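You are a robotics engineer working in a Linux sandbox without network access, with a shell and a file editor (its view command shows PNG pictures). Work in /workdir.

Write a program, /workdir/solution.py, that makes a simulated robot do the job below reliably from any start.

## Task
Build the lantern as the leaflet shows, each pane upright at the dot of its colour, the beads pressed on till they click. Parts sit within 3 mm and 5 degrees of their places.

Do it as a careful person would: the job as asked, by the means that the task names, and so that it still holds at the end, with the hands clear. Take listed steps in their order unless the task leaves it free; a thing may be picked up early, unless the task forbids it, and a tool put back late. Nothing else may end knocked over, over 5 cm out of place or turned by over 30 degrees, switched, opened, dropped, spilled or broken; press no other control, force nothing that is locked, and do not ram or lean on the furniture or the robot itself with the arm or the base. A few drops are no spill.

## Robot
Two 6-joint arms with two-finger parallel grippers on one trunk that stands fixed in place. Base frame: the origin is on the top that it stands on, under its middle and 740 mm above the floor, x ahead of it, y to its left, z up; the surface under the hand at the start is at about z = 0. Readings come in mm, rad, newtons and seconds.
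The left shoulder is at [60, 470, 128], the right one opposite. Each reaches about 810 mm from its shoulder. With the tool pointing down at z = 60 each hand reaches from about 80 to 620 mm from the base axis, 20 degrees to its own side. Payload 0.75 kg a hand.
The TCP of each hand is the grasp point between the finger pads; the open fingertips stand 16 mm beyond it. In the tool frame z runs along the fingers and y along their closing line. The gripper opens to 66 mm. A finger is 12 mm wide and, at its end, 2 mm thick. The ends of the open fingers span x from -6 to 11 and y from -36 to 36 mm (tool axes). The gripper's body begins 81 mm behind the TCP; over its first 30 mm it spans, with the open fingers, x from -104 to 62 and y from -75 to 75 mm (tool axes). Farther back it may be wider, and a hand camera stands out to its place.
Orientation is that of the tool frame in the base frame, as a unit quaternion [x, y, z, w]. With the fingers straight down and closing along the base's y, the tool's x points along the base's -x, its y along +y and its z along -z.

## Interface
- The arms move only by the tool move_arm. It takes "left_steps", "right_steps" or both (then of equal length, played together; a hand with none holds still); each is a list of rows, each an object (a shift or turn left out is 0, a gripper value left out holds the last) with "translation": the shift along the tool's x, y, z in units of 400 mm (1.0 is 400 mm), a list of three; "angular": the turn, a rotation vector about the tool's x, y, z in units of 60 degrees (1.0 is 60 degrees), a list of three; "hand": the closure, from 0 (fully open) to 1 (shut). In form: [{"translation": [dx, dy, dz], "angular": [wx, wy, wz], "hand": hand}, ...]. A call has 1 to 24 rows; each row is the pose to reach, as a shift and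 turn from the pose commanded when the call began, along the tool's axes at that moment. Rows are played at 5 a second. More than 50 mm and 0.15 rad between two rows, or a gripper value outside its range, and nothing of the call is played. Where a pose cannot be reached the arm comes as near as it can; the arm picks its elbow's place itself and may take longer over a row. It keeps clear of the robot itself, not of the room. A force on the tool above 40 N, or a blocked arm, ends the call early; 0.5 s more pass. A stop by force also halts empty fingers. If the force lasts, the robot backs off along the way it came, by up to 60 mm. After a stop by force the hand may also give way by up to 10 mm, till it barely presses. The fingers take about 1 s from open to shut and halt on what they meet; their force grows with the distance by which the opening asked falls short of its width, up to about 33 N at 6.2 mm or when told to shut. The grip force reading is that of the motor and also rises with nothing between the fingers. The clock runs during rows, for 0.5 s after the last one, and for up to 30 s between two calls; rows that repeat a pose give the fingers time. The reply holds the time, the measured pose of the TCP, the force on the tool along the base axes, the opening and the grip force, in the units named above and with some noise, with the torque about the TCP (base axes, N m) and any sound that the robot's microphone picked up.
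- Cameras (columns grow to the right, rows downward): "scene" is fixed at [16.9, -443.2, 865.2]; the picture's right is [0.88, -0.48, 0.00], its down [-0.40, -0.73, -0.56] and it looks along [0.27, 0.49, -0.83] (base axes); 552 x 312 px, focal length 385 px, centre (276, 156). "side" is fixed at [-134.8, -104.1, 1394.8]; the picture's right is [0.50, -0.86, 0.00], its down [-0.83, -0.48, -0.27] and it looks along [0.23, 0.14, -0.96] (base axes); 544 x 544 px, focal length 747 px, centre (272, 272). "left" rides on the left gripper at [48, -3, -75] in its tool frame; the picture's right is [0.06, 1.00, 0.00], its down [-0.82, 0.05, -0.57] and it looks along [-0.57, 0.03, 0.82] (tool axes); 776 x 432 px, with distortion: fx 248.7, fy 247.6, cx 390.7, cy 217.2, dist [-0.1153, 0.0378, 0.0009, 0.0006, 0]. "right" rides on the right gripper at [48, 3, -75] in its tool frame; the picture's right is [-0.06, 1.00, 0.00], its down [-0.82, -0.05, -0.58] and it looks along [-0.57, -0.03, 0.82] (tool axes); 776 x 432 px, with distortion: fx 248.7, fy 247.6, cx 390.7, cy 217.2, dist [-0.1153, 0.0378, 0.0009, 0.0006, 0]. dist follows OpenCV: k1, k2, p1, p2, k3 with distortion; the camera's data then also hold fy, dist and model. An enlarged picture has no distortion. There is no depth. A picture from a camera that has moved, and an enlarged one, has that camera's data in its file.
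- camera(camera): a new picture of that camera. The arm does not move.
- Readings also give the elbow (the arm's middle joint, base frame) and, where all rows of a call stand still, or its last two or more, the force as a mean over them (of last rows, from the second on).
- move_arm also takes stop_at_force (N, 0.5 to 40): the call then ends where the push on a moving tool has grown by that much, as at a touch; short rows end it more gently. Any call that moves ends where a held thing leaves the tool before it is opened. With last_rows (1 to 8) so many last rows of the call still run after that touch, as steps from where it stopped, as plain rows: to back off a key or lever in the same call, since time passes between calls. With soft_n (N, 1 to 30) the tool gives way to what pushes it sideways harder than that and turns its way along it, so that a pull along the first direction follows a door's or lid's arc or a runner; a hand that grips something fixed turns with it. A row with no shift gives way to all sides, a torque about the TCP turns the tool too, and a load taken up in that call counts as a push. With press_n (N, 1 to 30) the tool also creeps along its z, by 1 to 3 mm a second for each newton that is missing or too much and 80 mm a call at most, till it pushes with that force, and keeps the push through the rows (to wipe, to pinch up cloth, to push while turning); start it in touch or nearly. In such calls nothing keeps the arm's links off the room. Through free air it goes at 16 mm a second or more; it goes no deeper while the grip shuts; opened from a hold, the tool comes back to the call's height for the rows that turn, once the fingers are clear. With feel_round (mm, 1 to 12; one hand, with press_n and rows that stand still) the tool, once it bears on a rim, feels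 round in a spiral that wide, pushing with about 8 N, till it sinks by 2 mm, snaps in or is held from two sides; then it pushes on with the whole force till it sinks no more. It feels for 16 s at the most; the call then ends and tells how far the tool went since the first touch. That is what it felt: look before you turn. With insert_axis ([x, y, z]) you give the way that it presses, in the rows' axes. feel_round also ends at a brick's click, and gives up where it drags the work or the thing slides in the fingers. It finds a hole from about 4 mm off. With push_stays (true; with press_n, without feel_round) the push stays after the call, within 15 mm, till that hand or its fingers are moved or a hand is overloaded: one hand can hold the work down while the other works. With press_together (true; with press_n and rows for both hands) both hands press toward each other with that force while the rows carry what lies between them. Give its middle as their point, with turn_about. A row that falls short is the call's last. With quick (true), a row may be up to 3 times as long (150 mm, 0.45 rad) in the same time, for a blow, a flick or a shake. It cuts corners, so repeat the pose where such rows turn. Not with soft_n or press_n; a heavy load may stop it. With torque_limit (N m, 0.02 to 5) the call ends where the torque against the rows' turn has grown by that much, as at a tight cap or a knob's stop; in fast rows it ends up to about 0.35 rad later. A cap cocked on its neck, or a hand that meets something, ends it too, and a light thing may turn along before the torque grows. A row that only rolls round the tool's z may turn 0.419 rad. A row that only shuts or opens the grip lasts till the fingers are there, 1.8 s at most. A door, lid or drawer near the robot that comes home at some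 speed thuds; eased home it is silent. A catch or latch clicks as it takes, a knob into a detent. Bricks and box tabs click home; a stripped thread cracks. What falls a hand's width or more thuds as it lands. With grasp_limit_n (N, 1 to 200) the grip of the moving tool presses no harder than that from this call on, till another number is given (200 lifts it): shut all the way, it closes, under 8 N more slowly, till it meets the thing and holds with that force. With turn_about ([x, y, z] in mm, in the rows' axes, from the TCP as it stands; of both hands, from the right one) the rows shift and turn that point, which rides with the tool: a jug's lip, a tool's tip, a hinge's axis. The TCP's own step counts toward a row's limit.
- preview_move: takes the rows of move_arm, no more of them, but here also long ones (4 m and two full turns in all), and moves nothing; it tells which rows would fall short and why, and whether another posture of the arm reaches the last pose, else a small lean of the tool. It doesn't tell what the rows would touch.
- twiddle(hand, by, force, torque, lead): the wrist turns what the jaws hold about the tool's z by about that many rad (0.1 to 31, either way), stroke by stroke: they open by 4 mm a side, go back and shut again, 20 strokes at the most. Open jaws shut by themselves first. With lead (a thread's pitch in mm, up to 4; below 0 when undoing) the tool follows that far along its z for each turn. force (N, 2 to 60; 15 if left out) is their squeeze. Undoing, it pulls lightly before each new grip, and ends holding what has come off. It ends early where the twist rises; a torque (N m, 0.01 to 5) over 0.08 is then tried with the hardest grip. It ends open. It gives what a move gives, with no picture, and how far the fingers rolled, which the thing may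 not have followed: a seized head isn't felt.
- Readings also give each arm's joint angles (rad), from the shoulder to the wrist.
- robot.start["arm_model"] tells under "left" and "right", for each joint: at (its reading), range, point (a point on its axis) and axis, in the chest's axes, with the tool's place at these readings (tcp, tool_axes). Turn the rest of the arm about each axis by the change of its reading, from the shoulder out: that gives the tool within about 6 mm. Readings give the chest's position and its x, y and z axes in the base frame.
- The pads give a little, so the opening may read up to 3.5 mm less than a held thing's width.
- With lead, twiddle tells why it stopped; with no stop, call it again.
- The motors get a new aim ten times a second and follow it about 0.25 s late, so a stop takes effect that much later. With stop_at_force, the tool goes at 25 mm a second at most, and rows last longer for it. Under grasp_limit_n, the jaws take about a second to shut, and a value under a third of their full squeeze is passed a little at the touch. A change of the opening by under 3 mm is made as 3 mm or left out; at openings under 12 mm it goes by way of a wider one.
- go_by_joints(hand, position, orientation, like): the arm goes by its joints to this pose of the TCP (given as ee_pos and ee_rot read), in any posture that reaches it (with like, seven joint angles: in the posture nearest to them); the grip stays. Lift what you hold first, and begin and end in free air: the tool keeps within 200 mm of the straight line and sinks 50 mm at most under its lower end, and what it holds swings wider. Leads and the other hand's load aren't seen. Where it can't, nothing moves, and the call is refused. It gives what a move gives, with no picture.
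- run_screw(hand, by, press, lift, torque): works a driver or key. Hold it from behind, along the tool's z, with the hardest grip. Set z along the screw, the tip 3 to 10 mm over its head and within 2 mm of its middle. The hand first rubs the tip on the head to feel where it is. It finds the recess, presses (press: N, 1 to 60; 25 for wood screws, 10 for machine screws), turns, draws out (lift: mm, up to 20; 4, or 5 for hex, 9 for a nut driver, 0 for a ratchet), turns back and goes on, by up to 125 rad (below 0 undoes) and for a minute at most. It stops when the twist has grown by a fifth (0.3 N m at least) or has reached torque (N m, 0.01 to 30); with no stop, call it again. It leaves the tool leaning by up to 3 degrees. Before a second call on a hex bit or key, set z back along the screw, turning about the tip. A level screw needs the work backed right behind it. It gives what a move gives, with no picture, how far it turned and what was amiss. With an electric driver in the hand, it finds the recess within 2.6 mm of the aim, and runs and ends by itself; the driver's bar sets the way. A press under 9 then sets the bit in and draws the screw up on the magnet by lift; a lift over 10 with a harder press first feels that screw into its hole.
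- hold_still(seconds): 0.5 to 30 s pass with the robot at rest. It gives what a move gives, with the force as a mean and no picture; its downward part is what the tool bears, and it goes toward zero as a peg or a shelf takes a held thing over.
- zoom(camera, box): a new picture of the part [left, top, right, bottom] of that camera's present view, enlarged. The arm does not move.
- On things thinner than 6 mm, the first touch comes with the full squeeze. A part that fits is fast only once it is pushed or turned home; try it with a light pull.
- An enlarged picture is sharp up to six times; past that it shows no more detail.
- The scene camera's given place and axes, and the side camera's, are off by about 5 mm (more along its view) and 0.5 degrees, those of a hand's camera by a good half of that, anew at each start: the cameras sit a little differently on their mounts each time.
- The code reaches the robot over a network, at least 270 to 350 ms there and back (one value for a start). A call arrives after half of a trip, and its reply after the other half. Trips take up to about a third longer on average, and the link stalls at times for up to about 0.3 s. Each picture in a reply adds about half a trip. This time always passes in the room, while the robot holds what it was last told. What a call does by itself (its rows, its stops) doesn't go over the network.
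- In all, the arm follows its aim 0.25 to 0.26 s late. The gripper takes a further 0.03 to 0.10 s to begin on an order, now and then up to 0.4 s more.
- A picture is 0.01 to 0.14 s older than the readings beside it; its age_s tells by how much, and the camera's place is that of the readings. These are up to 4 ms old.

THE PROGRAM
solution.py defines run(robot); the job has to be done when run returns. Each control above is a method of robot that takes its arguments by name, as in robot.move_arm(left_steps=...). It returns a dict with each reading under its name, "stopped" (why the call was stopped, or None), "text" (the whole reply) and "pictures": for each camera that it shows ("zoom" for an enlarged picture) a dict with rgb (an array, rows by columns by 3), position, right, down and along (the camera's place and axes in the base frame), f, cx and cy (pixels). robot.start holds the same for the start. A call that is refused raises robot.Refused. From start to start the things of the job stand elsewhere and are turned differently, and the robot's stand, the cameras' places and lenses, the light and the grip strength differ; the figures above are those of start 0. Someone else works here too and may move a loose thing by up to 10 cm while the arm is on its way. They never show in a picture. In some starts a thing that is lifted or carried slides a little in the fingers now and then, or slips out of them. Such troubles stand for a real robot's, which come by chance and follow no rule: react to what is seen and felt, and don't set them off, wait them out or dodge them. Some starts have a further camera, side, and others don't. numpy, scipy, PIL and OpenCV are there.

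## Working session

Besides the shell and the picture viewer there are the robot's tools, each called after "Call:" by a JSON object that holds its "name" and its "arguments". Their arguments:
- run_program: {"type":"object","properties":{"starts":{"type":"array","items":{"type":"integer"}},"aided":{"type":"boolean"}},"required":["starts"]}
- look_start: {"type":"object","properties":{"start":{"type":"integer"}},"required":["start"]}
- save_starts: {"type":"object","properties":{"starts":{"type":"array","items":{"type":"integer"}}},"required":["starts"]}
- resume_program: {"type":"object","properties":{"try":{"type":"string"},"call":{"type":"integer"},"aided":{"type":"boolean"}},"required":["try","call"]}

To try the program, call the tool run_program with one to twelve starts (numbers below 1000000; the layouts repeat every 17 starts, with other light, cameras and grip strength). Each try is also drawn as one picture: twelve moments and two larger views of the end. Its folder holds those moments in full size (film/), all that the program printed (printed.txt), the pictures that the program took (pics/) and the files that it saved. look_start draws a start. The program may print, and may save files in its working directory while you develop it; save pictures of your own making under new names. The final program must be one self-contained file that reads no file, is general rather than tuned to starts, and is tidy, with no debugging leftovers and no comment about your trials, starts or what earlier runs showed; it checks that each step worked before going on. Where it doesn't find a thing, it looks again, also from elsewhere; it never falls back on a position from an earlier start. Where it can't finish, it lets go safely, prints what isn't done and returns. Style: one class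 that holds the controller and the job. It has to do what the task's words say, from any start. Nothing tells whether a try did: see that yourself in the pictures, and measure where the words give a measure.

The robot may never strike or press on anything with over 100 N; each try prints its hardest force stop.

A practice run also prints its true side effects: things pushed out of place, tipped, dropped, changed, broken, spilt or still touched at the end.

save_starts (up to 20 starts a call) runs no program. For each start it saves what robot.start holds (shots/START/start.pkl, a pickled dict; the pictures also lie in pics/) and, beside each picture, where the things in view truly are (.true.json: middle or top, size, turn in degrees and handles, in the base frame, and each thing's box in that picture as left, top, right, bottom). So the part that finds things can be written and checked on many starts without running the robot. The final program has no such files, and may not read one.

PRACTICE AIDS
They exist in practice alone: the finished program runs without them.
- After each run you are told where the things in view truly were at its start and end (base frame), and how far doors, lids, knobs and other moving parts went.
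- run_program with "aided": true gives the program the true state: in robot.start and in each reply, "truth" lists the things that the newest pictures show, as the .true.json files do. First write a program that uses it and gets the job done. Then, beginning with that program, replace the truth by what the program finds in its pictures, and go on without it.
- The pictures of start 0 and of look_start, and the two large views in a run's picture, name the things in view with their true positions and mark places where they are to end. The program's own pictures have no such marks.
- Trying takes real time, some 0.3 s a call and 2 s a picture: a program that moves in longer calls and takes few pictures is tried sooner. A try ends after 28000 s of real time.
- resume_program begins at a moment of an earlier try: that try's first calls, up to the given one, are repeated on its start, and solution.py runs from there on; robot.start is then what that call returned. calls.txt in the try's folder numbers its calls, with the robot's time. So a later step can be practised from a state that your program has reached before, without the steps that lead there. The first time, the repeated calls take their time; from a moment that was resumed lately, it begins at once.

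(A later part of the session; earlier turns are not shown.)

```bash
cd /workdir && for s in 17 19 21 22 14 26 25 28; do echo "== $s: enter F $(grep -c 'enter False' runs/031_start$s/log.txt) press_top $(grep -c press_top runs/031_start$s/log.txt) measF $(grep -c 'measure False' runs/031_start$s/log.txt) checkF $(grep -c '] check False' runs/031_start$s/log.txt)"; dev/lg 031_start$s 'RAISE|locate [a-z]* False|settle False|REFUS|NOTE' 150 | grep -v snap; done
```

```text
== 17: enter F 0 press_top 0 measF 2 checkF 0
511 locate block False gain 0.82 ba44/249 pa87/129 pa87/138 po90/133 po87/181 po89/170 po86/61 li55/34 (234.9 -187.4 0|0 0 85.5)
526 locate pane False gain 0.82 pa27/360 (-33.6 0 51.7|0 120.2 0)
526 RAISE in hand_over RuntimeError("the pane isn't seen in the hand")
668 locate roof False gain 0.83 ba72/325 pa70/139 pa52/218 pa97/88 po86/148 po88/120 po56/192 po81/99 li33/90 pa72/104 (350.8 517.9 0|0 0 36.8)
668 RAISE in take RuntimeError("the roof isn't where it was")
== 19: enter F 0 press_top 0 measF 0 checkF 0
756 locate bead False gain 0.81 ba24/142 pa94/35 pa17/23 ro80/375 po89/39 po95/74 po95/86 be70/48 be70/71 be84/113 (81.6 43.5 0|0 0 0)
756 RAISE in take RuntimeError("the bead isn't where it was")
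== 21: enter F 0 press_top 0 measF 0 checkF 0
453 locate block False gain 0.92 ba60/402 pa98/85 pa95/172 po69/130 po91/134 po79/119 po87/138 li72/76 (359.0 -213.5 0|0 0 74.2)
== 22: enter F 0 press_top 2 measF 2 checkF 0
564 locate bead False gain 0.72 ba49/145 pa96/32 pa0/16 ro84/348 po92/54 po95/65 po94/71 (311.8 -83.4 0|0 0 0)
564 RAISE in take RuntimeError("the bead isn't where it was")
655 settle False left miss [1.03 -2.17 5.28] lead [-1. -14. -18. -6. -11. -11.]
657 RAISE in close_on RuntimeError('the fingers missed the bead')
== 14: enter F 0 press_top 1 measF 0 checkF 0
== 26: enter F 0 press_top 0 measF 0 checkF 0
674 NOTE move_arm None ["right hand out of reach, approached as far as the arm can: row 4 (row 4: the arm would meet the robot's body; short by 4.0 mm
674 settle False right miss [-0.39 0.51 5.51] lead [-0. -18. -10. -0. -0. -0.]
676 RAISE in close_on RuntimeError('the fingers missed the bead')
== 25: enter F 0 press_top 0 measF 0 checkF 0
572 RAISE in close_on RuntimeError('the fingers missed the bead')
== 28: enter F 0 press_top 2 measF 0 checkF 0
```

```bash
cd /workdir; ls; wc -l src/*; cat solution.py
```

```text
dev
m1.png
m2.png
m3.png
mont.py
pics
runs
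shots
solution.py
src
start0
truth_all.txt
      0 src/__pycache__
    130 src/a_head.py
    188 src/b_shapes.py
    307 src/c_vision.py
     40 src/d_calib.py
    117 src/e_body.py
   1009 src/f_job.py
   1791 total
import sys; sys.path[:0]=['/workdir/src','/workdir/dev']
import f_job as M, wrap as Wr
def run(robot):
    Wr.make(M)(robot).build()wc: src/__pycache__: Is a directory
```

```bash
cd /workdir; cat src/a_head.py src/b_shapes.py
```

```text
"""Builds the lantern of the leaflet with two arms.

Lengths are in mm and angles in rad. Poses are 4 x 4 matrices in a frame that lies on the table
and nearly matches the robot's base frame. A thing's own frame is at the middle of its foot.
"""
import collections
import functools
import itertools
import re
from types import SimpleNamespace

import cv2
import numpy as np
from scipy.ndimage import gaussian_filter1d
from scipy.optimize import least_squares
from scipy.sparse.csgraph import dijkstra
from scipy.spatial import cKDTree
from scipy.spatial.transform import Rotation

HANDS = ("left", "right")
OTHER = {"left": "right", "right": "left"}
X, Y, Z = 0, 1, 2
DEG = np.pi / 180
QUARTER = np.pi / 2
CORNERS = ((1, 1), (-1, 1), (-1, -1), (1, -1))


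# ---------------------------------------------------------------- poses

def shift(x=0.0, y=0.0, z=0.0):
    """The pose (or poses, for arrays) of a plain shift."""
    by = np.stack(np.broadcast_arrays(x, y, z), axis=-1)
    pose = np.tile(np.eye(4), by.shape[:-1] + (1, 1))
    pose[..., :3, 3] = by
    return pose


def turn(axis, angle):
    """The pose (or poses, for an array) of a turn about X, Y or Z."""
    pose = np.tile(np.eye(4), np.shape(angle) + (1, 1))
    i, j = (axis + 1) % 3, (axis + 2) % 3
    pose[..., i, i] = pose[..., j, j] = np.cos(angle)
    pose[..., j, i] = np.sin(angle)
    pose[..., i, j] = -np.sin(angle)
    return pose


def frame(axes, origin):
    """The pose with these three axes, made square, at this origin."""
    pose = shift(*origin)
    pose[:3, :3] = Rotation.from_matrix(np.transpose(axes)).as_matrix()
    return pose


def twist(six):
    """The pose of a shift and a rotation vector."""
    pose = shift(*six[:3])
    pose[:3, :3] = Rotation.from_rotvec(six[3:]).as_matrix()
    return pose


def untwist(pose):
    return np.r_[pose[:3, 3], Rotation.from_matrix(pose[:3, :3]).as_rotvec()]


def inv(pose):
    return np.linalg.inv(pose)


def apply(pose, points):
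    """Points carried by a pose, or by each of several poses."""
    moved = np.atleast_2d(points) @ np.swapaxes(pose[..., :3, :3], -1, -2) + pose[..., None, :3, 3]
    return moved[..., 0, :] if np.ndim(points) == 1 else moved


def unit(vectors):
    return vectors / (np.linalg.norm(vectors, axis=-1, keepdims=True) + 1e-12)


def wrap(angle):
    return (angle + np.pi) % (2 * np.pi) - np.pi


# ---------------------------------------------------------------- arms
# An arm's six angles: bearing, rise of the upper arm, bend of the elbow, roll of the forearm,
# pitch of the wrist and roll of the tool. The elbow is kept up and the wrist pitched down.

def arm_frames(arm, angles):
    """The frames of the upper arm, the forearm and the tool."""
    a = np.moveaxis(np.asarray(angles, float), -1, 0)
    upper = arm.root @ turn(Z, a[0]) @ turn(Y, -a[1])
    fore = upper @ shift(arm.links[0]) @ turn(Y, -a[2])
    wrist = fore @ shift(arm.links[1]) @ turn(X, a[3]) @ turn(Y, a[4]) @ turn(X, a[5])
    return upper, fore, wrist @ shift(arm.links[2]) @ turn(Y, QUARTER)


def tool_pose(arm, angles):
    return arm_frames(arm, angles)[2]


def arm_angles(arm, poses):
    """The angles that give these tool poses; NaN where they are too far away."""
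    first, second, third = arm.links
    wrist = inv(arm.root) @ poses @ turn(Y, -QUARTER) @ shift(-third)
    x, y, z = np.moveaxis(wrist[..., :3, 3], -1, 0)
    with np.errstate(invalid="ignore"):
        bend = -np.arccos((x * x + y * y + z * z - first ** 2 - second ** 2) / (2 * first * second))
    bearing = np.arctan2(y, x)
    rise = np.arctan2(z, np.hypot(x, y)) - np.arctan2(second * np.sin(bend), first + second * np.cos(bend))
    rest = turn(Y, rise + bend) @ turn(Z, -bearing) @ wrist
    return np.stack([bearing, rise, bend, np.arctan2(rest[..., 1, 0], -rest[..., 2, 0]),
                     np.arccos(np.clip(rest[..., 0, 0], -1, 1)),
                     np.arctan2(rest[..., 0, 1], rest[..., 0, 2])], axis=-1)


def nominal_arm(start, hand):
    """Shoulder, link lengths and ranges from the robot's own model."""
    model = start["arm_model"][hand]
    chest = frame(start["chest axes"], start["chest position"])
    joints = [0, 1, 3, 4, 5, 6]
    shoulder, elbow, wrist, tcp = apply(chest, np.array([model["point"][i] for i in (1, 3, 5)] + [model["tcp"]]))
    arm = SimpleNamespace(root=shift(*shoulder),
                          links=np.linalg.norm([elbow - shoulder, wrist - elbow, tcp - wrist], axis=1))
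    angles = arm_angles(arm, chest @ frame(model["tool_axes"], model["tcp"]))
    back = inv(tool_pose(arm, angles))
    axes = np.array([untwist(tool_pose(arm, angles + 0.1 * step) @ back)[3:] for step in np.eye(6)])
    signs = np.sign(np.sum(axes * (np.array(model["axis"])[joints] @ chest[:3, :3].T), axis=1))
    spans = np.array(model["range"])[joints] - np.array(model["at"])[joints, None]
    arm.low, arm.high = np.sort(angles[:, None] + signs[:, None] * spans, axis=1).T
    return arm
from a_head import *
#<<<

# ---------------------------------------------------------------- shapes

PITCH = 42.0        # from the base's middle to a row of rods
DECK = 20.0         # top of the base plate
POST_TOP = 110.0
ROOF_TOP = 116.0
ROD_TIP = 124.0
DOT_OUT = 52.5      # from the base's middle to a dot
SLOTS = (-75.0, -25.0, 25.0, 75.0)
PANE_COLOURS = ("green", "blue", "red", "yellow")

# Hue and its play in degrees, then the ranges of saturation and of brightness (the table's is 1).
COLOURS = {
    "white": (45, 32, 0.045, 0.24, 0.95, 99.0),
    "paper": (45, 45, 0.025, 0.15, 0.85, 99.0),
    "cream": (44, 12, 0.10, 0.29, 0.45, 99.0),
    "ivory": (45, 25, 0.05, 0.29, 0.45, 99.0),
    "wood": (33, 6, 0.30, 0.68, 0.36, 99.0),
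    "brown": (22, 9, 0.22, 0.66, 0.12, 1.00),
    "orange": (19, 9, 0.56, 9.0, 0.45, 99.0),
    "amber": (19, 10, 0.50, 9.0, 0.15, 99.0),
    "teal": (172, 16, 0.35, 9.0, 0.20, 99.0),
    "green": (118, 38, 0.20, 9.0, 0.20, 99.0),
    "blue": (222, 28, 0.22, 9.0, 0.20, 99.0),
    "red": (3, 17, 0.40, 9.0, 0.35, 99.0),
    "yellow": (42, 9, 0.56, 9.0, 0.40, 99.0),
    "robot": (0, 360, 1e-6, 0.32, 0.001, 0.32),
    "table": (0, 360, 1e-6, 0.14, 0.30, 2.20),
}


def circle(radius, z, at=(0, 0), count=32):
    angles = np.arange(count) * 2 * np.pi / count
    return np.c_[at[0] + radius * np.cos(angles), at[1] + radius * np.sin(angles), np.full(count, z)]


def oblong(half_x, half_y, z, at=(0, 0), corner=0.0):
    if not corner:
        return np.array([(at[0] + i * half_x, at[1] + j * half_y, z) for i, j in CORNERS], float)
    arcs = circle(corner, z, at, 12)[np.arange(4)[:, None] * 3 + np.arange(4) - 12]
    return np.vstack(arcs + oblong(half_x - corner, half_y - corner, 0)[:, None])


def box(half_x, half_y, bottom, top, at=(0, 0)):
    return np.array([(at[0] - half_x, at[1] - half_y, bottom), (at[0] + half_x, at[1] + half_y, top)], float)


def edges(start, end, face, other_face, outward, sharp):
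    """Rows of: both ends, the normals of both faces, the way out of the colour, and whether the
    edge shows even where it is no outline."""
    parts = np.broadcast_arrays(start, end, face, other_face, outward)
    return np.c_[np.concatenate(parts, axis=-1).reshape(-1, 15), np.full(parts[0].size // 3, sharp)]


def loft(rings, sharp_rings=(), sharp_sides=False, place=np.eye(4)):
    """The edges of a convex body through rings that are stacked along z."""
    rings = apply(place, np.array(rings))
    ahead = np.roll(rings, -1, axis=1)
    sides = unit(np.cross(ahead[1:] - rings[:-1], rings[1:] - ahead[:-1]))
    cap = np.broadcast_to(place[:3, 2], sides[:1].shape)
    faces = np.concatenate([-cap, sides, cap])
    behind = np.roll(sides, 1, axis=1)
    return np.vstack([edges(rings[:-1], rings[1:], sides, behind, sides + behind, sharp_sides)]
                     + [edges(rings[i], ahead[i], faces[i], faces[i + 1], faces[i] + faces[i + 1], i in sharp_rings)
                        for i in range(len(rings))])


def mark(ring, face=(0, 0, 1), filled=False):
    """A closed line on a face; filled, it is the outline of a patch of colour."""
    ahead = np.roll(ring, -1, axis=0)
    return edges(ring, ahead, face, face, unit(np.cross(ahead - ring, face)) * filled, True)


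def slab(half_x, half_y, height, bevel):
    """A plate with rounded edges."""
    angles = np.linspace(0, QUARTER, 4)
    rims = [(bevel * (1 - np.cos(a)), bevel * (1 - np.sin(a))) for a in angles[::-1]]
    rims += [(bevel * (1 - np.cos(a)), height - bevel * (1 - np.sin(a))) for a in angles]
    return loft([oblong(half_x - inset, half_y - inset, z, corner=bevel - inset + 0.1) for inset, z in rims])


def skin(boxes, spacing):
    """Points over the surfaces of boxes."""
    points = []
    for low, high in boxes:
        counts = np.ceil((high - low) / spacing).astype(int) + 1
        grid = np.array(list(itertools.product(*map(np.linspace, low, high, counts))))
        points.append(grid[np.any((grid == low) | (grid == high), axis=1)])
    return np.vstack(points)


def shape(lines, boxes, signs=(), symmetry=4, spacing=8.0):
    """lines: pairs of a colour and its edges. signs: what shows the thing from afar, as a weight,
    a colour and the points where that colour is (or, with a weight below 0, is not)."""
    return SimpleNamespace(edges=np.vstack([part for _, part in lines]),
                           colours=np.concatenate([[colour] * len(part) for colour, part in lines]),
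                           boxes=np.array(boxes), cloud=skin(boxes, spacing), signs=signs, symmetry=symmetry)


@functools.cache
def base_shape():
    lines, boxes = [("white", slab(62, 62, DECK, 3.0))], [box(62, 62, 0, DECK), box(22, 22, DECK, DECK + 4.6)]
    for at in np.array(CORNERS) * PITCH:
        lines += [("wood", loft([oblong(4, 4, DECK, at), oblong(4, 4, 112, at), oblong(2.7, 2.7, 116, at)], (0,), True)),
                  ("wood", loft([circle(r, z, at, 16) for r, z in ((2.7, 116), (3, 121), (3, 123), (2, ROD_TIP))]))]
        boxes.append(box(4, 4, DECK, ROD_TIP, at))
    dots = circle(DOT_OUT, DECK, count=4)
    lines += [("dot", mark(circle(6, DECK, at, 24), filled=True)) for at in dots]
    signs = [(1.0, "white", oblong(56, 56, DECK, corner=12)), (-1.0, "white", oblong(80, 80, 10, corner=20)),
             (1.0, "dot", dots), (-1.0, "dot", circle(32, DECK, count=8)),
             (1.0, "wood", np.vstack([oblong(PITCH, PITCH, z) for z in (45, 100)]))]
    return shape(lines, boxes, signs)


@functools.cache
def post_shape():
    lines = [loft([oblong(12, 12, 0), oblong(12, 12, 90)], (0, 1), True)]
    for z, face in ((0, -1), (90, 1)):
        lines.append(mark(oblong(4.3, 4.3, z), (0, 0, face)))
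        lines += [mark(apply(side, oblong(2.5, 2, z, (9.5, 0))), (0, 0, face))[:3] for side in turn(Z, np.arange(4) * QUARTER)]
    for side in turn(Z, np.arange(4) * QUARTER):
        lines.append(mark(apply(side, np.array([(12, 2, 0), (12, 2, 90), (12, -2, 90), (12, -2, 0)])), side[:3, 0])[::2])
    signs = [(1.0, "brown", np.vstack([circle(5, z, count=4) for z in (10, 45, 80)])),
             (-0.7, "brown", np.vstack([circle(32, z, count=8) for z in (10, 80)])), (0.3, "table", circle(36, 0, count=8))]
    return shape([("brown", np.vstack(lines))], [box(12, 12, 0, 90)], signs)


@functools.cache
def roof_shape():
    holes = [mark(oblong(4.4, 4.4, 6, at)[::-1], filled=True) for at in np.array(CORNERS) * PITCH]
    lines = [("teal", np.vstack([loft([oblong(59, 59, 0), oblong(59, 59, 6)], (0, 1), True)] + holes)),
             ("white", loft([oblong(17, 17, 30), oblong(1, 1, 42)], (0,), True))]
    signs = [(1.0, "teal", oblong(52, 52, 6, corner=10)), (-1.0, "teal", oblong(74, 74, 6, corner=20))]
    return shape(lines, [box(59, 59, 0, 6), box(17, 17, 6, 33), box(8, 8, 33, 42)], signs)


@functools.cache
def light_shape():
    lines = [("ivory", loft([circle(19, 0), circle(19, 15), circle(18, 16)])),
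             ("wood", loft([circle(r, z, count=16) for r, z in ((3, 16), (4.8, 23), (0.6, 36))]))]
    signs = [(1.0, "cream", circle(12, 13, count=8)), (-1.0, "cream", circle(34, 8, count=12)),
             (0.3, "wood", circle(1, 25, count=1)), (0.5, "table", circle(36, 0, count=8))]
    return shape(lines, [box(19, 19, 0, 16), box(4.8, 4.8, 16, 36)], signs, symmetry=24)


@functools.cache
def bead_shape():
    lines = [("amber", loft([circle(r, z) for r, z in ((7, 0.3), (8.7, 3.3), (8.7, 14), (7.1, 17.6))], (3,)))]
    signs = [(1.0, "orange", circle(3, 9, count=4)), (-1.0, "orange", circle(20, 9, count=12)),
             (0.4, "table", circle(22, 0, count=8))]
    return shape(lines, [box(9, 9, 0, 18)], signs, symmetry=24, spacing=6.0)


@functools.cache
def pane_shape(colour):
    faces = [oblong(34.5, 44.5, z, corner=3.0) for z in (-1.5, 1.5)]
    lines = [(colour, loft(faces, (0, 1), place=shift(z=44.5) @ turn(X, QUARTER)))]
    return shape(lines, [box(34.5, 1.5, 0, 89)], symmetry=2, spacing=6.0)


@functools.cache
def block_shape():
    between = np.array([(x, y, 18) for x in (-86, -50, 0, 50, 86) for y in (-30, 0, 30)])
    tops = np.array([(x, y, 80) for x in SLOTS for y in (-24, 24)])
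    signs = [(1.0, "wood", between), (-1.0, "wood", oblong(110, 58, 10, corner=20)), (1.0, "dot", tops)]
    return shape([("wood", slab(92, 40, 22, 2.0))], [box(92, 40, 0, 22)], signs, symmetry=2)


@functools.cache
def leaflet_shape():
    """A sheet that leans back on its stand, with its frame at the middle of its lower edge."""
    lean = np.array([0, 140, 262]) / 297
    sheet = lambda across, up: np.array([(x, 0, 0) + s * lean for x in across for s in up])
    rim = sheet((210, -210), (0, 297))[[0, 1, 3, 2]]
    signs = [(1.0, "paper", sheet((-195, -100, 0, 100, 195), (12, 150, 285))),
             (-1.0, "paper", np.vstack([sheet((-235, 235), (12, 150, 285)), sheet((-150, 0, 150), (-25, 322))])),
             (0.3, "table", sheet((-180, -90, 0, 90, 180), (0,)) - (0, 30, 0))]
    steps = [box(210, 97 - 14 * i, 0, 53 * (i + 1), (0, 97 + 14 * i)) for i in range(5)]
    form = shape([("paper", mark(rim, np.cross((1, 0, 0), lean), filled=True))], steps, signs, symmetry=1, spacing=500)
    form.cloud = np.vstack([sheet(np.linspace(-210, 210, 22), np.linspace(0, 297, 16)), skin(steps[-1:], 40)])
    return form


SHAPES = {"base": base_shape, "post": post_shape, "roof": roof_shape, "light": light_shape, "bead": bead_shape,
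          "block": block_shape, "leaflet": leaflet_shape}
```

```bash
cd /workdir; cat src/e_body.py; sed -n 1,330p src/f_job.py
```

```text
from d_calib import *
#<<<

# ---------------------------------------------------------------- the robot's own body

OPEN = 66.0
FINGER_CUTS = (16, 7, 0, -7, -14, -21, -28, -36, -46, -79)    # along the tool's z, between a finger's pieces
GRIPPER = np.array([box(22, 75, -100, -79), box(28, 28, -135, -100), box(38, 42, -215, -135),
                    box(38, 24, -145, -88, (-66, 0)), box(21, 9, -92, -66, (43, 0))])
UPPER_ARM = np.array([[(70, -45, -20), (330, 45, 75)]], float)
FOREARM = np.array([[(-25, -40, -28), (325, 40, 28)]], float)
MAST = np.array([box(50, 50, 0, 50), box(32, 32, 50, 105), box(130, 130, 640, 760, (-130, 0))]
                + [box(28, 18, z, z + 60, (22 - 0.32 * z, 0)) for z in range(100, 640, 60)])
FOOT = np.array([box(95, 95, 0, 20), box(66, 66, 20, 85), box(60, 55, 0, 70, (-140, 0))])
FRICTION = np.array([4.5, 10, 6.5, 2.5, 2.5, 4]) / 1000  # what the joints trail behind their aim
STIFFNESS = np.array([290, 290, 290, 95, 95, 95.0])     # N m for a rad
LEVERS = np.array([550, 550, 420, 200, 220, 110.0])     # mm that the hand may move for a rad of each joint


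def finger_boxes(gap):
    """The fingers, which grow wider and thicker from their tips back."""
    boxes = []
    for front, back in itertools.pairwise(FINGER_CUTS):
        behind = 16 - (front + back) / 2
        wide, thick = np.clip(4.7 + 0.31 * behind, 6.5, 25), min(2 + 0.35 * behind, 22)
        boxes += [box(wide, thick / 2, back, front, (0, side * (gap + thick) / 2)) for side in (-1, 1)]
    return np.array(boxes)


def gripper_boxes(gap):
    return np.vstack([finger_boxes(gap), GRIPPER])


@functools.cache
def link_points(gap):
    """Points over the upper arm, the forearm and the gripper, each in its own frame."""
    return skin(UPPER_ARM, 35), skin(FOREARM, 30), np.vstack([skin(finger_boxes(gap), 12), skin(GRIPPER, 16)])


def arm_solids(arm, angles, gap):
    """The links of an arm as pairs of a pose and boxes."""
    return list(zip(arm_frames(arm, angles), (UPPER_ARM, FOREARM, gripper_boxes(gap))))


def box_distance(points, boxes):
    """How far the nearest of some points is from some boxes, for each row of points."""
    points = points[..., None, :]
    beyond = np.maximum(np.maximum(boxes[:, 0] - points, points - boxes[:, 1]), 0)
    return np.linalg.norm(beyond, axis=-1).min(axis=(-1, -2))


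def comfort(arm, angles):
    """How far, in rad, postures are from the joints' ends, a stretched elbow and a straight wrist.
    It is below 0 for those that are out of reach or bring the gripper near its own arm or foot."""
    spare = np.concatenate([angles - arm.low, arm.high - angles, -0.25 - angles[..., 2:3], angles[..., 4:5] - 0.2,
                            2.0 - np.abs(angles[..., 3:4])], axis=-1).min(axis=-1)
    spare = np.nan_to_num(spare, nan=-1.0)
    fine = spare > 0
    upper, fore, tool = arm_frames(arm, angles[fine])
    corners = skin(np.vstack([GRIPPER[[0, 3]], [box(6, 36, 15, 16)]]), 999)
    apart = np.minimum(box_distance(apply(inv(upper) @ tool, corners), UPPER_ARM) - 20,
                       box_distance(apply(inv(fore) @ tool, corners), FOREARM))
    from_foot = box_distance(apply(inv(tool), np.array([(*arm.root[:2, 3], 20)])), gripper_boxes(OPEN))
    spare[fine] = np.minimum(spare[fine], np.minimum(apart - 15, from_foot - 130) / 100)
    return spare


def span(angles, others):
    """About how far the hand moves between postures."""
    return np.linalg.norm((angles - others) * LEVERS, axis=-1)


def between(start, end, step, lever=200):
    """The poses of a straight move, without the first one, in steps of under so many mm. A turn
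    counts by what it moves the end of a lever."""
    move = untwist(inv(start) @ end)
    count = int(max(np.linalg.norm(move[:3]), lever * np.linalg.norm(move[3:])) / step) + 1
    return start @ np.array([twist(move * part) for part in np.linspace(0, 1, count + 1)[1:]])


def sag(angles):
    """What the joints hang below their aim."""
    return (np.array([0, 11, 11, 0, 0, 0]) + np.array([0, 15, -3, 0, 0, 0]) * np.cos(angles[1])) / 1000


def push_lead(arm, angles, point):
    """How far the joints must be aimed ahead to push straight down with 1 N at a point of the tool."""
    heights = apply(tool_pose(arm, angles + 1e-3 * np.eye(7, 6)), point)[:, 2]
    return (heights[6] - heights[:6]) / STIFFNESS


# ---------------------------------------------------------------- grips

# For each hold: where along the thing the pads go and how far down the fingertips may reach, the
# number of ways round, the most that the tool leans, the width held and the opening to take it.
GRIPS = {
    "light": SimpleNamespace(places=[(0, 6.5)], ways=24, lean=70, width=38, opening=54),
    "flame": SimpleNamespace(places=[(0, 18)], ways=24, lean=80, width=9, opening=26),
    "post": SimpleNamespace(places=[(0, 66)], ways=4, lean=70, width=24, opening=48),
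    "pane": SimpleNamespace(places=[(0, 67), (-16, 67), (16, 67), (-21, 42), (21, 42)], ways=2, lean=80, width=3, opening=24),
    "roof": SimpleNamespace(places=[(0, 11)], ways=4, lean=60, width=34, opening=60),
    "bead": SimpleNamespace(places=[(0, 4)], ways=24, lean=60, width=18, opening=36),
}
PAD = 8.0       # the middle of the pads, beyond the TCP


@functools.cache
def grip_poses(hold):
    """Tool poses in a thing's frame that close level across it, and a cost for each."""
    grip = GRIPS[hold]
    x, z, tilt = np.array([(x, z, lean * DEG) for x, z in grip.places for lean in range(-grip.lean, grip.lean + 1, 10)]).T
    poses = shift(x, 0, z + 8 * np.cos(tilt) + 6.5 * np.abs(np.sin(tilt))) @ turn(Y, np.pi - tilt) @ shift(z=-PAD)
    return poses, (tilt / (40 * DEG)) ** 2 + np.abs(x) / 30


def ways_round(kind):
    return turn(Z, np.arange(GRIPS[kind].ways) * 2 * np.pi / GRIPS[kind].ways)
from e_body import *
#<<<

# ---------------------------------------------------------------- the job

ROOM = 25.0         # kept round the arm and its load on the way
BACK = 55.0         # how far behind a grip the hand starts
HOVER = 140.0       # the height of a part's foot when it is brought over the base
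LIFT = 35.0         # how far a part goes straight up from the table
FLAT = np.array([1, 1, 0, 0, 0, 1.0])                   # the play of a thing that stands on the table
FINEST = 3.5        # pixels to a mm, at most, in an enlarged picture
VIEW_PLAY = np.array([1.0] * 3 + [0.3 * DEG] * 3)
PANE_PLAY = np.array([1.5, 1.5, 0, 0, 1.5 * DEG, 0])    # in its slot of the block
STOCK = {"leaflet": 1, "block": 1, "roof": 1, "post": 4, "light": 1, "bead": 4}
LEAST = {"light": 0.45, "post": 0.5, "pane": 0.5, "roof": 0.5, "bead": 0.25}
# How high above its seat a part's foot comes free of what it slides on or into.
ENTRY = {"light": 5.0, "post": ROD_TIP - DECK, "pane": POST_TOP - DECK, "roof": ROD_TIP - POST_TOP, "bead": ROD_TIP - ROOF_TOP}
# How far above its seat a part may be let go.
LOOSE = {"light": 2.7, "post": 8.0, "pane": 8.0, "roof": 4.0, "bead": 4.0}


def play_of(length, angle):
    return np.array([length] * 3 + [angle * DEG] * 3)


def new_thing(kind, form, local, parent=None):
    return SimpleNamespace(kind=kind, hold=kind, shape=form, local=local, parent=parent, colour=None, seated=False, likeness=1.0, misses=0)


def corners(thing, tools=None):
    boxes = thing.shape.boxes
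    return apply(pose_of(thing, tools), skin([(boxes[:, 0].min(axis=0), boxes[:, 1].max(axis=0))], 999))


class Lantern:
    """Drives both arms, keeps track of the parts and puts them together."""

    def __init__(self, robot):
        self.robot, self.reply = robot, robot.start
        self.lenses = {name: robot.start["pictures"][name] for name in HANDS + ("scene",)}
        self.balance = {name: table_grey(lens) for name, lens in self.lenses.items()}
        self.nominal = {hand: nominal_arm(robot.start, hand) for hand in HANDS}
        for hand, arm in self.nominal.items():
            arm.camera = inv(self.reading(hand)) @ camera_pose(self.lenses[hand])
        self.arms = {hand: corrected_arm(self.nominal[hand], 0 * ERROR_PLAY) for hand in HANDS}
        self.drives = {hand: SimpleNamespace() for hand in HANDS}
        for hand in HANDS:
            self.lose_aim(hand)
        self.fixtures = np.vstack([MAST] + [FOOT + (*arm.root[:2, 3], 0) for arm in self.nominal.values()])
        self.fixture_cloud = skin(self.fixtures, 14)
        self.floor = 260.0      # nothing goes lower till the table has been looked over
        self.scene, self.base, self.dots, self.table = [], None, {}, None
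        self.snaps, self.troubles = 0, (RuntimeError, robot.Refused)
        self.barred = {hand: [] for hand in HANDS}
        self.rng = np.random.default_rng(0)

    # ------------------------------------------------------------ readings

    def call(self, control, **arguments):
        """Uses one of the robot's controls, and counts the snaps that are heard."""
        reply = getattr(self.robot, control)(**arguments)
        self.snaps += bool(re.search("heard:.*(snap|click)", reply["text"]))
        return reply

    def reading(self, hand):
        pose = shift(*self.reply[hand + "_ee_pos"])
        pose[:3, :3] = Rotation.from_quat(self.reply[hand + "_ee_rot"]).as_matrix()
        return pose

    def angles(self, hand):
        return arm_angles(self.nominal[hand], self.reading(hand)) + self.arms[hand].offsets

    def tool(self, hand):
        return tool_pose(self.arms[hand], self.angles(hand))

    def tools(self):
        return {hand: self.tool(hand) for hand in HANDS}

    def gap(self, hand):
        return self.reply[hand + "_finger_gap"]

    def load(self, hand):
        return next((thing for thing in self.scene if thing.parent == hand), None)

    # ------------------------------------------------------------ moving

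    def lose_aim(self, hand):
        """Goes on from the reading, where the pose that the robot aims at isn't known."""
        vars(self.drives[hand]).update(aim=self.reading(hand), goal=self.angles(hand), lead=-sag(self.angles(hand)),
                                       slack=np.zeros(6), known=False)

    def correct(self, hand, by):
        """Takes an arm's angles to be by so much larger than they were thought to be."""
        self.arms[hand].offsets = self.arms[hand].offsets + by
        self.drives[hand].goal = self.drives[hand].goal + by

    def renew_aim(self, hand):
        """Gives the robot a known pose to aim at."""
        drive = self.drives[hand]
        angles = self.angles(hand)
        pose = tool_pose(self.nominal[hand], angles + sag(angles) - self.arms[hand].offsets)
        try:
            self.reply = self.call("go_by_joints", hand=hand, position=pose[:3, 3].tolist(), like=self.reply[hand + "_joint angles"],
                                   orientation=Rotation.from_matrix(pose[:3, :3]).as_quat().tolist())
        except self.robot.Refused:
            return
        self.lose_aim(hand)
        if not self.reply["stopped"]:
            drive.aim, drive.known, drive.lead = pose, True, np.zeros(6)

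    def play(self, hand, path, gap=None, push=0.0):
        """Sends an arm through these angles, each a little ahead for friction, and by push. Returns
        whether it went all the way."""
        drive, aims = self.drives[hand], [self.drives[hand].aim]
        if not np.isfinite(path).all():
            raise RuntimeError("a pose is out of reach")
        for angles in path:
            drive.slack = np.clip(drive.slack + 6 * (angles - drive.goal), -FRICTION, FRICTION)
            drive.goal = angles
            ahead = angles + sag(angles) + drive.lead + drive.slack + push
            aims.extend(between(aims[-1], tool_pose(self.nominal[hand], ahead - self.arms[hand].offsets), 48, 340))
        closure = {} if gap is None else {"hand": 1 - gap / OPEN}
        for first in range(1, len(aims), 24):
            moves = [untwist(inv(drive.aim) @ aim) for aim in aims[first:first + 24]]
            rows = [{"translation": (move[:3] / 400).tolist(), "angular": (move[3:] / (60 * DEG)).tolist(), **closure} for move in moves]
            self.reply = self.call("move_arm", **{hand + "_steps": rows})
            drive.aim = aims[first + len(rows) - 1]
            if "out of reach" in self.reply["text"]:
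                self.barred[hand].append(drive.goal)
            if "out of reach" in self.reply["text"] or self.reply["stopped"]:
                self.lose_aim(hand)
                return False
        return True

    def set_gap(self, hand, gap):
        self.play(hand, [self.drives[hand].goal] * 2, gap)

    def slide(self, hand, pose, step=8.0, push=0.0):
        """Moves the tool in a straight line, by so many mm a row."""
        arm = self.arms[hand]
        poses = between(tool_pose(arm, self.drives[hand].goal), pose, step)
        path = arm_angles(arm, np.concatenate([poses, poses[-1:]]))
        if np.abs(np.diff(np.vstack([self.drives[hand].goal, path]), axis=0)).max() > 0.5:
            raise RuntimeError("the wrist is at its end")
        return self.play(hand, path, push=push)

    def make_up(self, hand, pose, share=0.8):
        """Makes up, in later moves, for a share of what the tool is short of a pose. Returns that."""
        drive, short = self.drives[hand], np.clip(arm_angles(self.arms[hand], pose) - self.angles(hand), -0.02, 0.02)
        drive.lead = np.clip(drive.lead + share * np.nan_to_num(short), -0.04, 0.04)
        return short

    def settle(self, hand, pose, within, tries):
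        """Moves the tool to a pose nearby, and makes up for what it falls short till the pads are
        within so many mm. Returns whether nothing held it back."""
        drive, going = self.drives[hand], self.slide(hand, pose)
        for _ in range(tries):
            if not going or np.abs(apply(self.tool(hand) - pose, (0, 0, PAD))).max() < within:
                break
            drive.slack = np.clip(drive.slack + 4 * self.make_up(hand, pose, 0.7), -FRICTION, FRICTION)
            going = self.play(hand, [drive.goal] * 2)
        return going and np.abs(apply(self.tool(hand) - pose, (0, 0, PAD))).max() < within + 3

    def travel(self, hand, goal, gap=None):
        """Takes an arm to a posture by a free way."""
        drive = self.drives[hand]
        if not np.isfinite(goal).all():
            raise RuntimeError("a pose is out of reach")
        self.correct(hand, self.arms[hand].usual - self.arms[hand].offsets)
        if not drive.known and self.clearance(hand, self.angles(hand)[None])[0] > 12:
            self.renew_aim(hand)
        for stop in self.route(hand, goal):
            drive.lead = drive.lead * (not drive.known)
            speed = 0.75 if self.load(hand) else 1.0
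            poses = tool_pose(self.arms[hand], np.linspace(drive.goal, stop, 9))
            steps = np.array([untwist(move) for move in inv(poses[:-1]) @ poses[1:]])
            count = int(8 * max(np.linalg.norm(steps[:, :3], axis=1).max() / 36, np.linalg.norm(steps[:, 3:], axis=1).max() / 0.11) / speed) + 1
            parts = np.r_[np.arange(1, count + 1) / count, 1][:, None]
            if not self.play(hand, drive.goal + parts * (stop - drive.goal), gap):
                raise RuntimeError(f"the {hand} arm was stopped on its way")
            if span(self.angles(hand), stop) > 30:
                self.lose_aim(hand)
                self.barred[hand].append(stop)
                raise RuntimeError(f"the {hand} arm didn't get where it was sent")

    def park(self, hand):
        x, y = self.arms[hand].root[:2, 3]
        goal = arm_angles(self.arms[hand], shift(x + 230, y, 350) @ turn(Y, np.pi))
        if span(self.angles(hand), goal) > 30:
            self.travel(hand, goal)

    # ------------------------------------------------------------ keeping clear

    def arm_points(self, hand, angles, gap=None):
        """Points over an arm and its gripper: as it is, with its load, or empty and open by gap."""
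        frames, load = arm_frames(self.arms[hand], angles), self.load(hand)
        parts = list(zip(frames, link_points(round(self.gap(hand) if gap is None else gap))))
        if load and gap is None:
            parts.append((frames[2] @ load.local, load.shape.cloud))
        return np.concatenate([apply(pose, points) for pose, points in parts], axis=-2)

    def obstacles(self, hand, ignore=None, other_arm=True):
        """Search trees of the things and of the other arm, each with the extra room that it needs."""
        things = [t for t in self.scene if t.parent not in HANDS and t is not ignore]
        clouds = [(np.vstack([self.fixture_cloud] + [apply(pose_of(t), t.shape.cloud) for t in things]), 0.0)]
        if other_arm:
            clouds.append((self.arm_points(OTHER[hand], self.angles(OTHER[hand])), 25.0))
        return [(cKDTree(cloud), extra) for cloud, extra in clouds]

    def clearance(self, hand, angles, gap=None, obstacles=None):
        """How near an arm comes to anything in each of these postures, up to a little over ROOM."""
        points, back = self.arm_points(hand, angles, gap), inv(tool_pose(self.arms[hand], angles))
        links = sum(len(part) for part in link_points(0)[:2])
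        room = np.minimum(points[:, links:, 2].min(axis=1) - self.floor, ROOM + 10)
        for tree, extra in obstacles or self.obstacles(hand):
            distances, numbers = tree.query(points, distance_upper_bound=ROOM + 10 + extra)
            nearest = np.take_along_axis(numbers, np.argpartition(distances, 50)[:, :50], axis=1) % tree.n
            inner = box_distance(apply(back, tree.data[nearest]), gripper_boxes(self.gap(hand) if gap is None else gap))
            room = np.minimum(room, np.minimum(distances.min(axis=1), inner) - extra)
        return room

    def allowed(self, hand, angles, spare):
        """Which postures have this much comfort and lie away from those that the arm has failed at."""
        fine = comfort(self.arms[hand], angles) > spare
        for barred in self.barred[hand]:
            fine &= span(angles, barred) > 45
        return fine

    def route(self, hand, goal, room=ROOM):
        """The stops of a short way to a posture that leaves this much room, or else a little less."""
        arm, obstacles = self.arms[hand], self.obstacles(hand)
        ends = np.array([self.drives[hand].goal, goal])
        at_ends = self.clearance(hand, ends, obstacles=obstacles)

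        def free(a, b):
            way = np.linspace(a, b, int(span(a, b) / 22) + 3)[1:-1]
            need = np.minimum((at_ends - 2 + room / 200 * span(way[:, None], ends)).min(axis=1), room)
            return all(np.all(self.clearance(hand, way[i::3], obstacles=obstacles) > need[i::3]) for i in range(min(3, len(way))))

        if free(*ends):
            return ends[1:]
        poses = tool_pose(arm, ends)
        near = [arm_angles(arm, moved) for far in (60, 130, 220) for moved in (shift(z=far) @ poses, poses @ shift(z=-far))]
        near += [ends + (0, rise, 0, 0, 0, 0) for rise in (0.15, 0.3, 0.5)]
        mixed = ends[0] + self.rng.uniform(0, 1, (60, 6)) * (ends[1] - ends[0]) + self.rng.normal((0, 0.35, 0, 0, 0, 0), 0.25, (60, 6))
        stops = np.vstack(near + [mixed])
        stops = stops[self.allowed(hand, stops, 0)]
        stops = np.vstack([ends, stops[self.clearance(hand, stops, obstacles=obstacles) > room]])
        lengths, tried = span(stops[:, None], stops) + 120, set()
        lengths[0, 1] = lengths[1, 0] = np.inf
        for _ in range(150):
            before, way = dijkstra(lengths, indices=1, return_predecessors=True)[1], [0]
            while way[-1] not in (1, -9999):
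                way.append(before[way[-1]])
            if way[-1] != 1:
                break
            for leg in zip(way, way[1:]):
                if leg not in tried and not free(*stops[list(leg)]):
                    lengths[leg] = lengths[leg[::-1]] = np.inf
                    break
                tried.add(leg)
            else:
                return stops[way[1:]]
        if room > 10:
            return self.route(hand, goal, 0.6 * room)
        raise RuntimeError(f"the {hand} arm finds no free way")

    # ------------------------------------------------------------ looking

    def snap(self, camera, points=None):
        """An enlarged picture round these points, or of the whole view, with the arms' readings."""
        lens = self.lenses[camera]
        size = np.array(lens["rgb"].shape[1::-1])
        low, high = 0 * size, size
        if points is not None:
            pose = self.tool(camera) @ self.arms[camera].camera if camera in HANDS else camera_pose(lens)
            pixels = project(SimpleNamespace(pose=pose, focal=lens["f"], centre=(lens["cx"], lens["cy"])), points).clip(0, size)
            least = max(1 / 6, lens["f"] / FINEST / np.linalg.norm(points.mean(axis=0) - pose[:3, 3]))
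            half = size * np.clip(np.max((np.ptp(pixels, axis=0) * 1.1 + 8) / size), min(least, 1), 1) / 2
            middle = np.clip((pixels.min(axis=0) + pixels.max(axis=0)) / 2, half, size - half)
            low, high = middle - half, middle + half
        picture = self.call("zoom", camera=camera, box=np.r_[low, high].clip(0, np.tile(size, 2)).tolist())["pictures"]["zoom"]
        read = {hand: self.reading(hand) for hand in HANDS}
        if camera in HANDS:
            read[camera] = camera_pose(picture) @ inv(self.nominal[camera].camera)
        return SimpleNamespace(camera=camera, picture=picture, gaps={hand: self.gap(hand) for hand in HANDS},
                               angles={hand: arm_angles(self.nominal[hand], read[hand]) for hand in HANDS})

    def view(self, shot):
        """A picture placed by what is now known of the arms."""
        view = make_view(shot.picture, self.balance[shot.camera], shot.camera)
        view.robot = [(np.eye(4), self.fixtures)]
        for hand, arm in self.arms.items():
            solids = arm_solids(arm, shot.angles[hand] + arm.offsets, shot.gaps[hand])
            view.tools[hand] = solids[2][0]
            if hand == shot.camera:
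                view.pose, solids = view.tools[hand] @ arm.camera, [(view.tools[hand], solids[2][1][:-1])]
            view.robot += solids
        return view

    def look(self, camera, points=None):
        return self.view(self.snap(camera, points))

    def viewpoints(self, hand, points, elevations, distances, rolls=(-70, -35, 0, 35, 70), aside=22, ignore=None):
        """Postures from which a hand's camera looks at some points, with the directions of sight
        and the share of the points that nothing hides."""
        arm, middle = self.arms[hand], points.mean(axis=0)
        bearing, elevation, distance = (part.ravel() for part in np.meshgrid(np.arange(0, 360, 15) * DEG, np.array(elevations) * DEG, distances))
        eyes = shift(*middle) @ turn(Z, bearing) @ turn(Y, QUARTER + elevation) @ shift(z=-distance)
        poses = eyes[:, None] @ turn(Z, np.array(rolls) * DEG) @ turn(Y, aside * DEG) @ shift(*-arm.camera[:3, 3])
        angles = arm_angles(arm, poses)
        fine = self.allowed(hand, angles, 0.1) & (poses[..., 2, 3] > self.floor + ROOM) & (poses[..., 0, 3] > 0)
        tools, other = self.tools(), OTHER[hand]
        solids = [(np.eye(4), self.fixtures)] + arm_solids(self.arms[other], self.angles(other), self.gap(other))
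        solids += [(pose_of(t, tools), t.shape.boxes) for t in self.scene if t is not ignore]
        shown = np.zeros(len(eyes))
        for i in np.flatnonzero(fine.any(axis=1)):
            shown[i] = 1 - np.any([hidden(points, eyes[i, :3, 3], *solid, own=True) for solid in solids], axis=0).mean()
        rows = np.nonzero(fine)[0]
        return angles[fine], eyes[rows, :3, 2], shown[rows]

    def best_free(self, hand, angles, merits):
        """The number of the best of these postures that is free."""
        obstacles = self.obstacles(hand)
        order = np.argsort(span(angles, self.angles(hand)) / 5000 - merits)
        for first in range(0, len(order), 20):
            few = order[first:first + 20]
            few = few[self.clearance(hand, angles[few], obstacles=obstacles) > ROOM]
            if len(few):
                return few[0]
```

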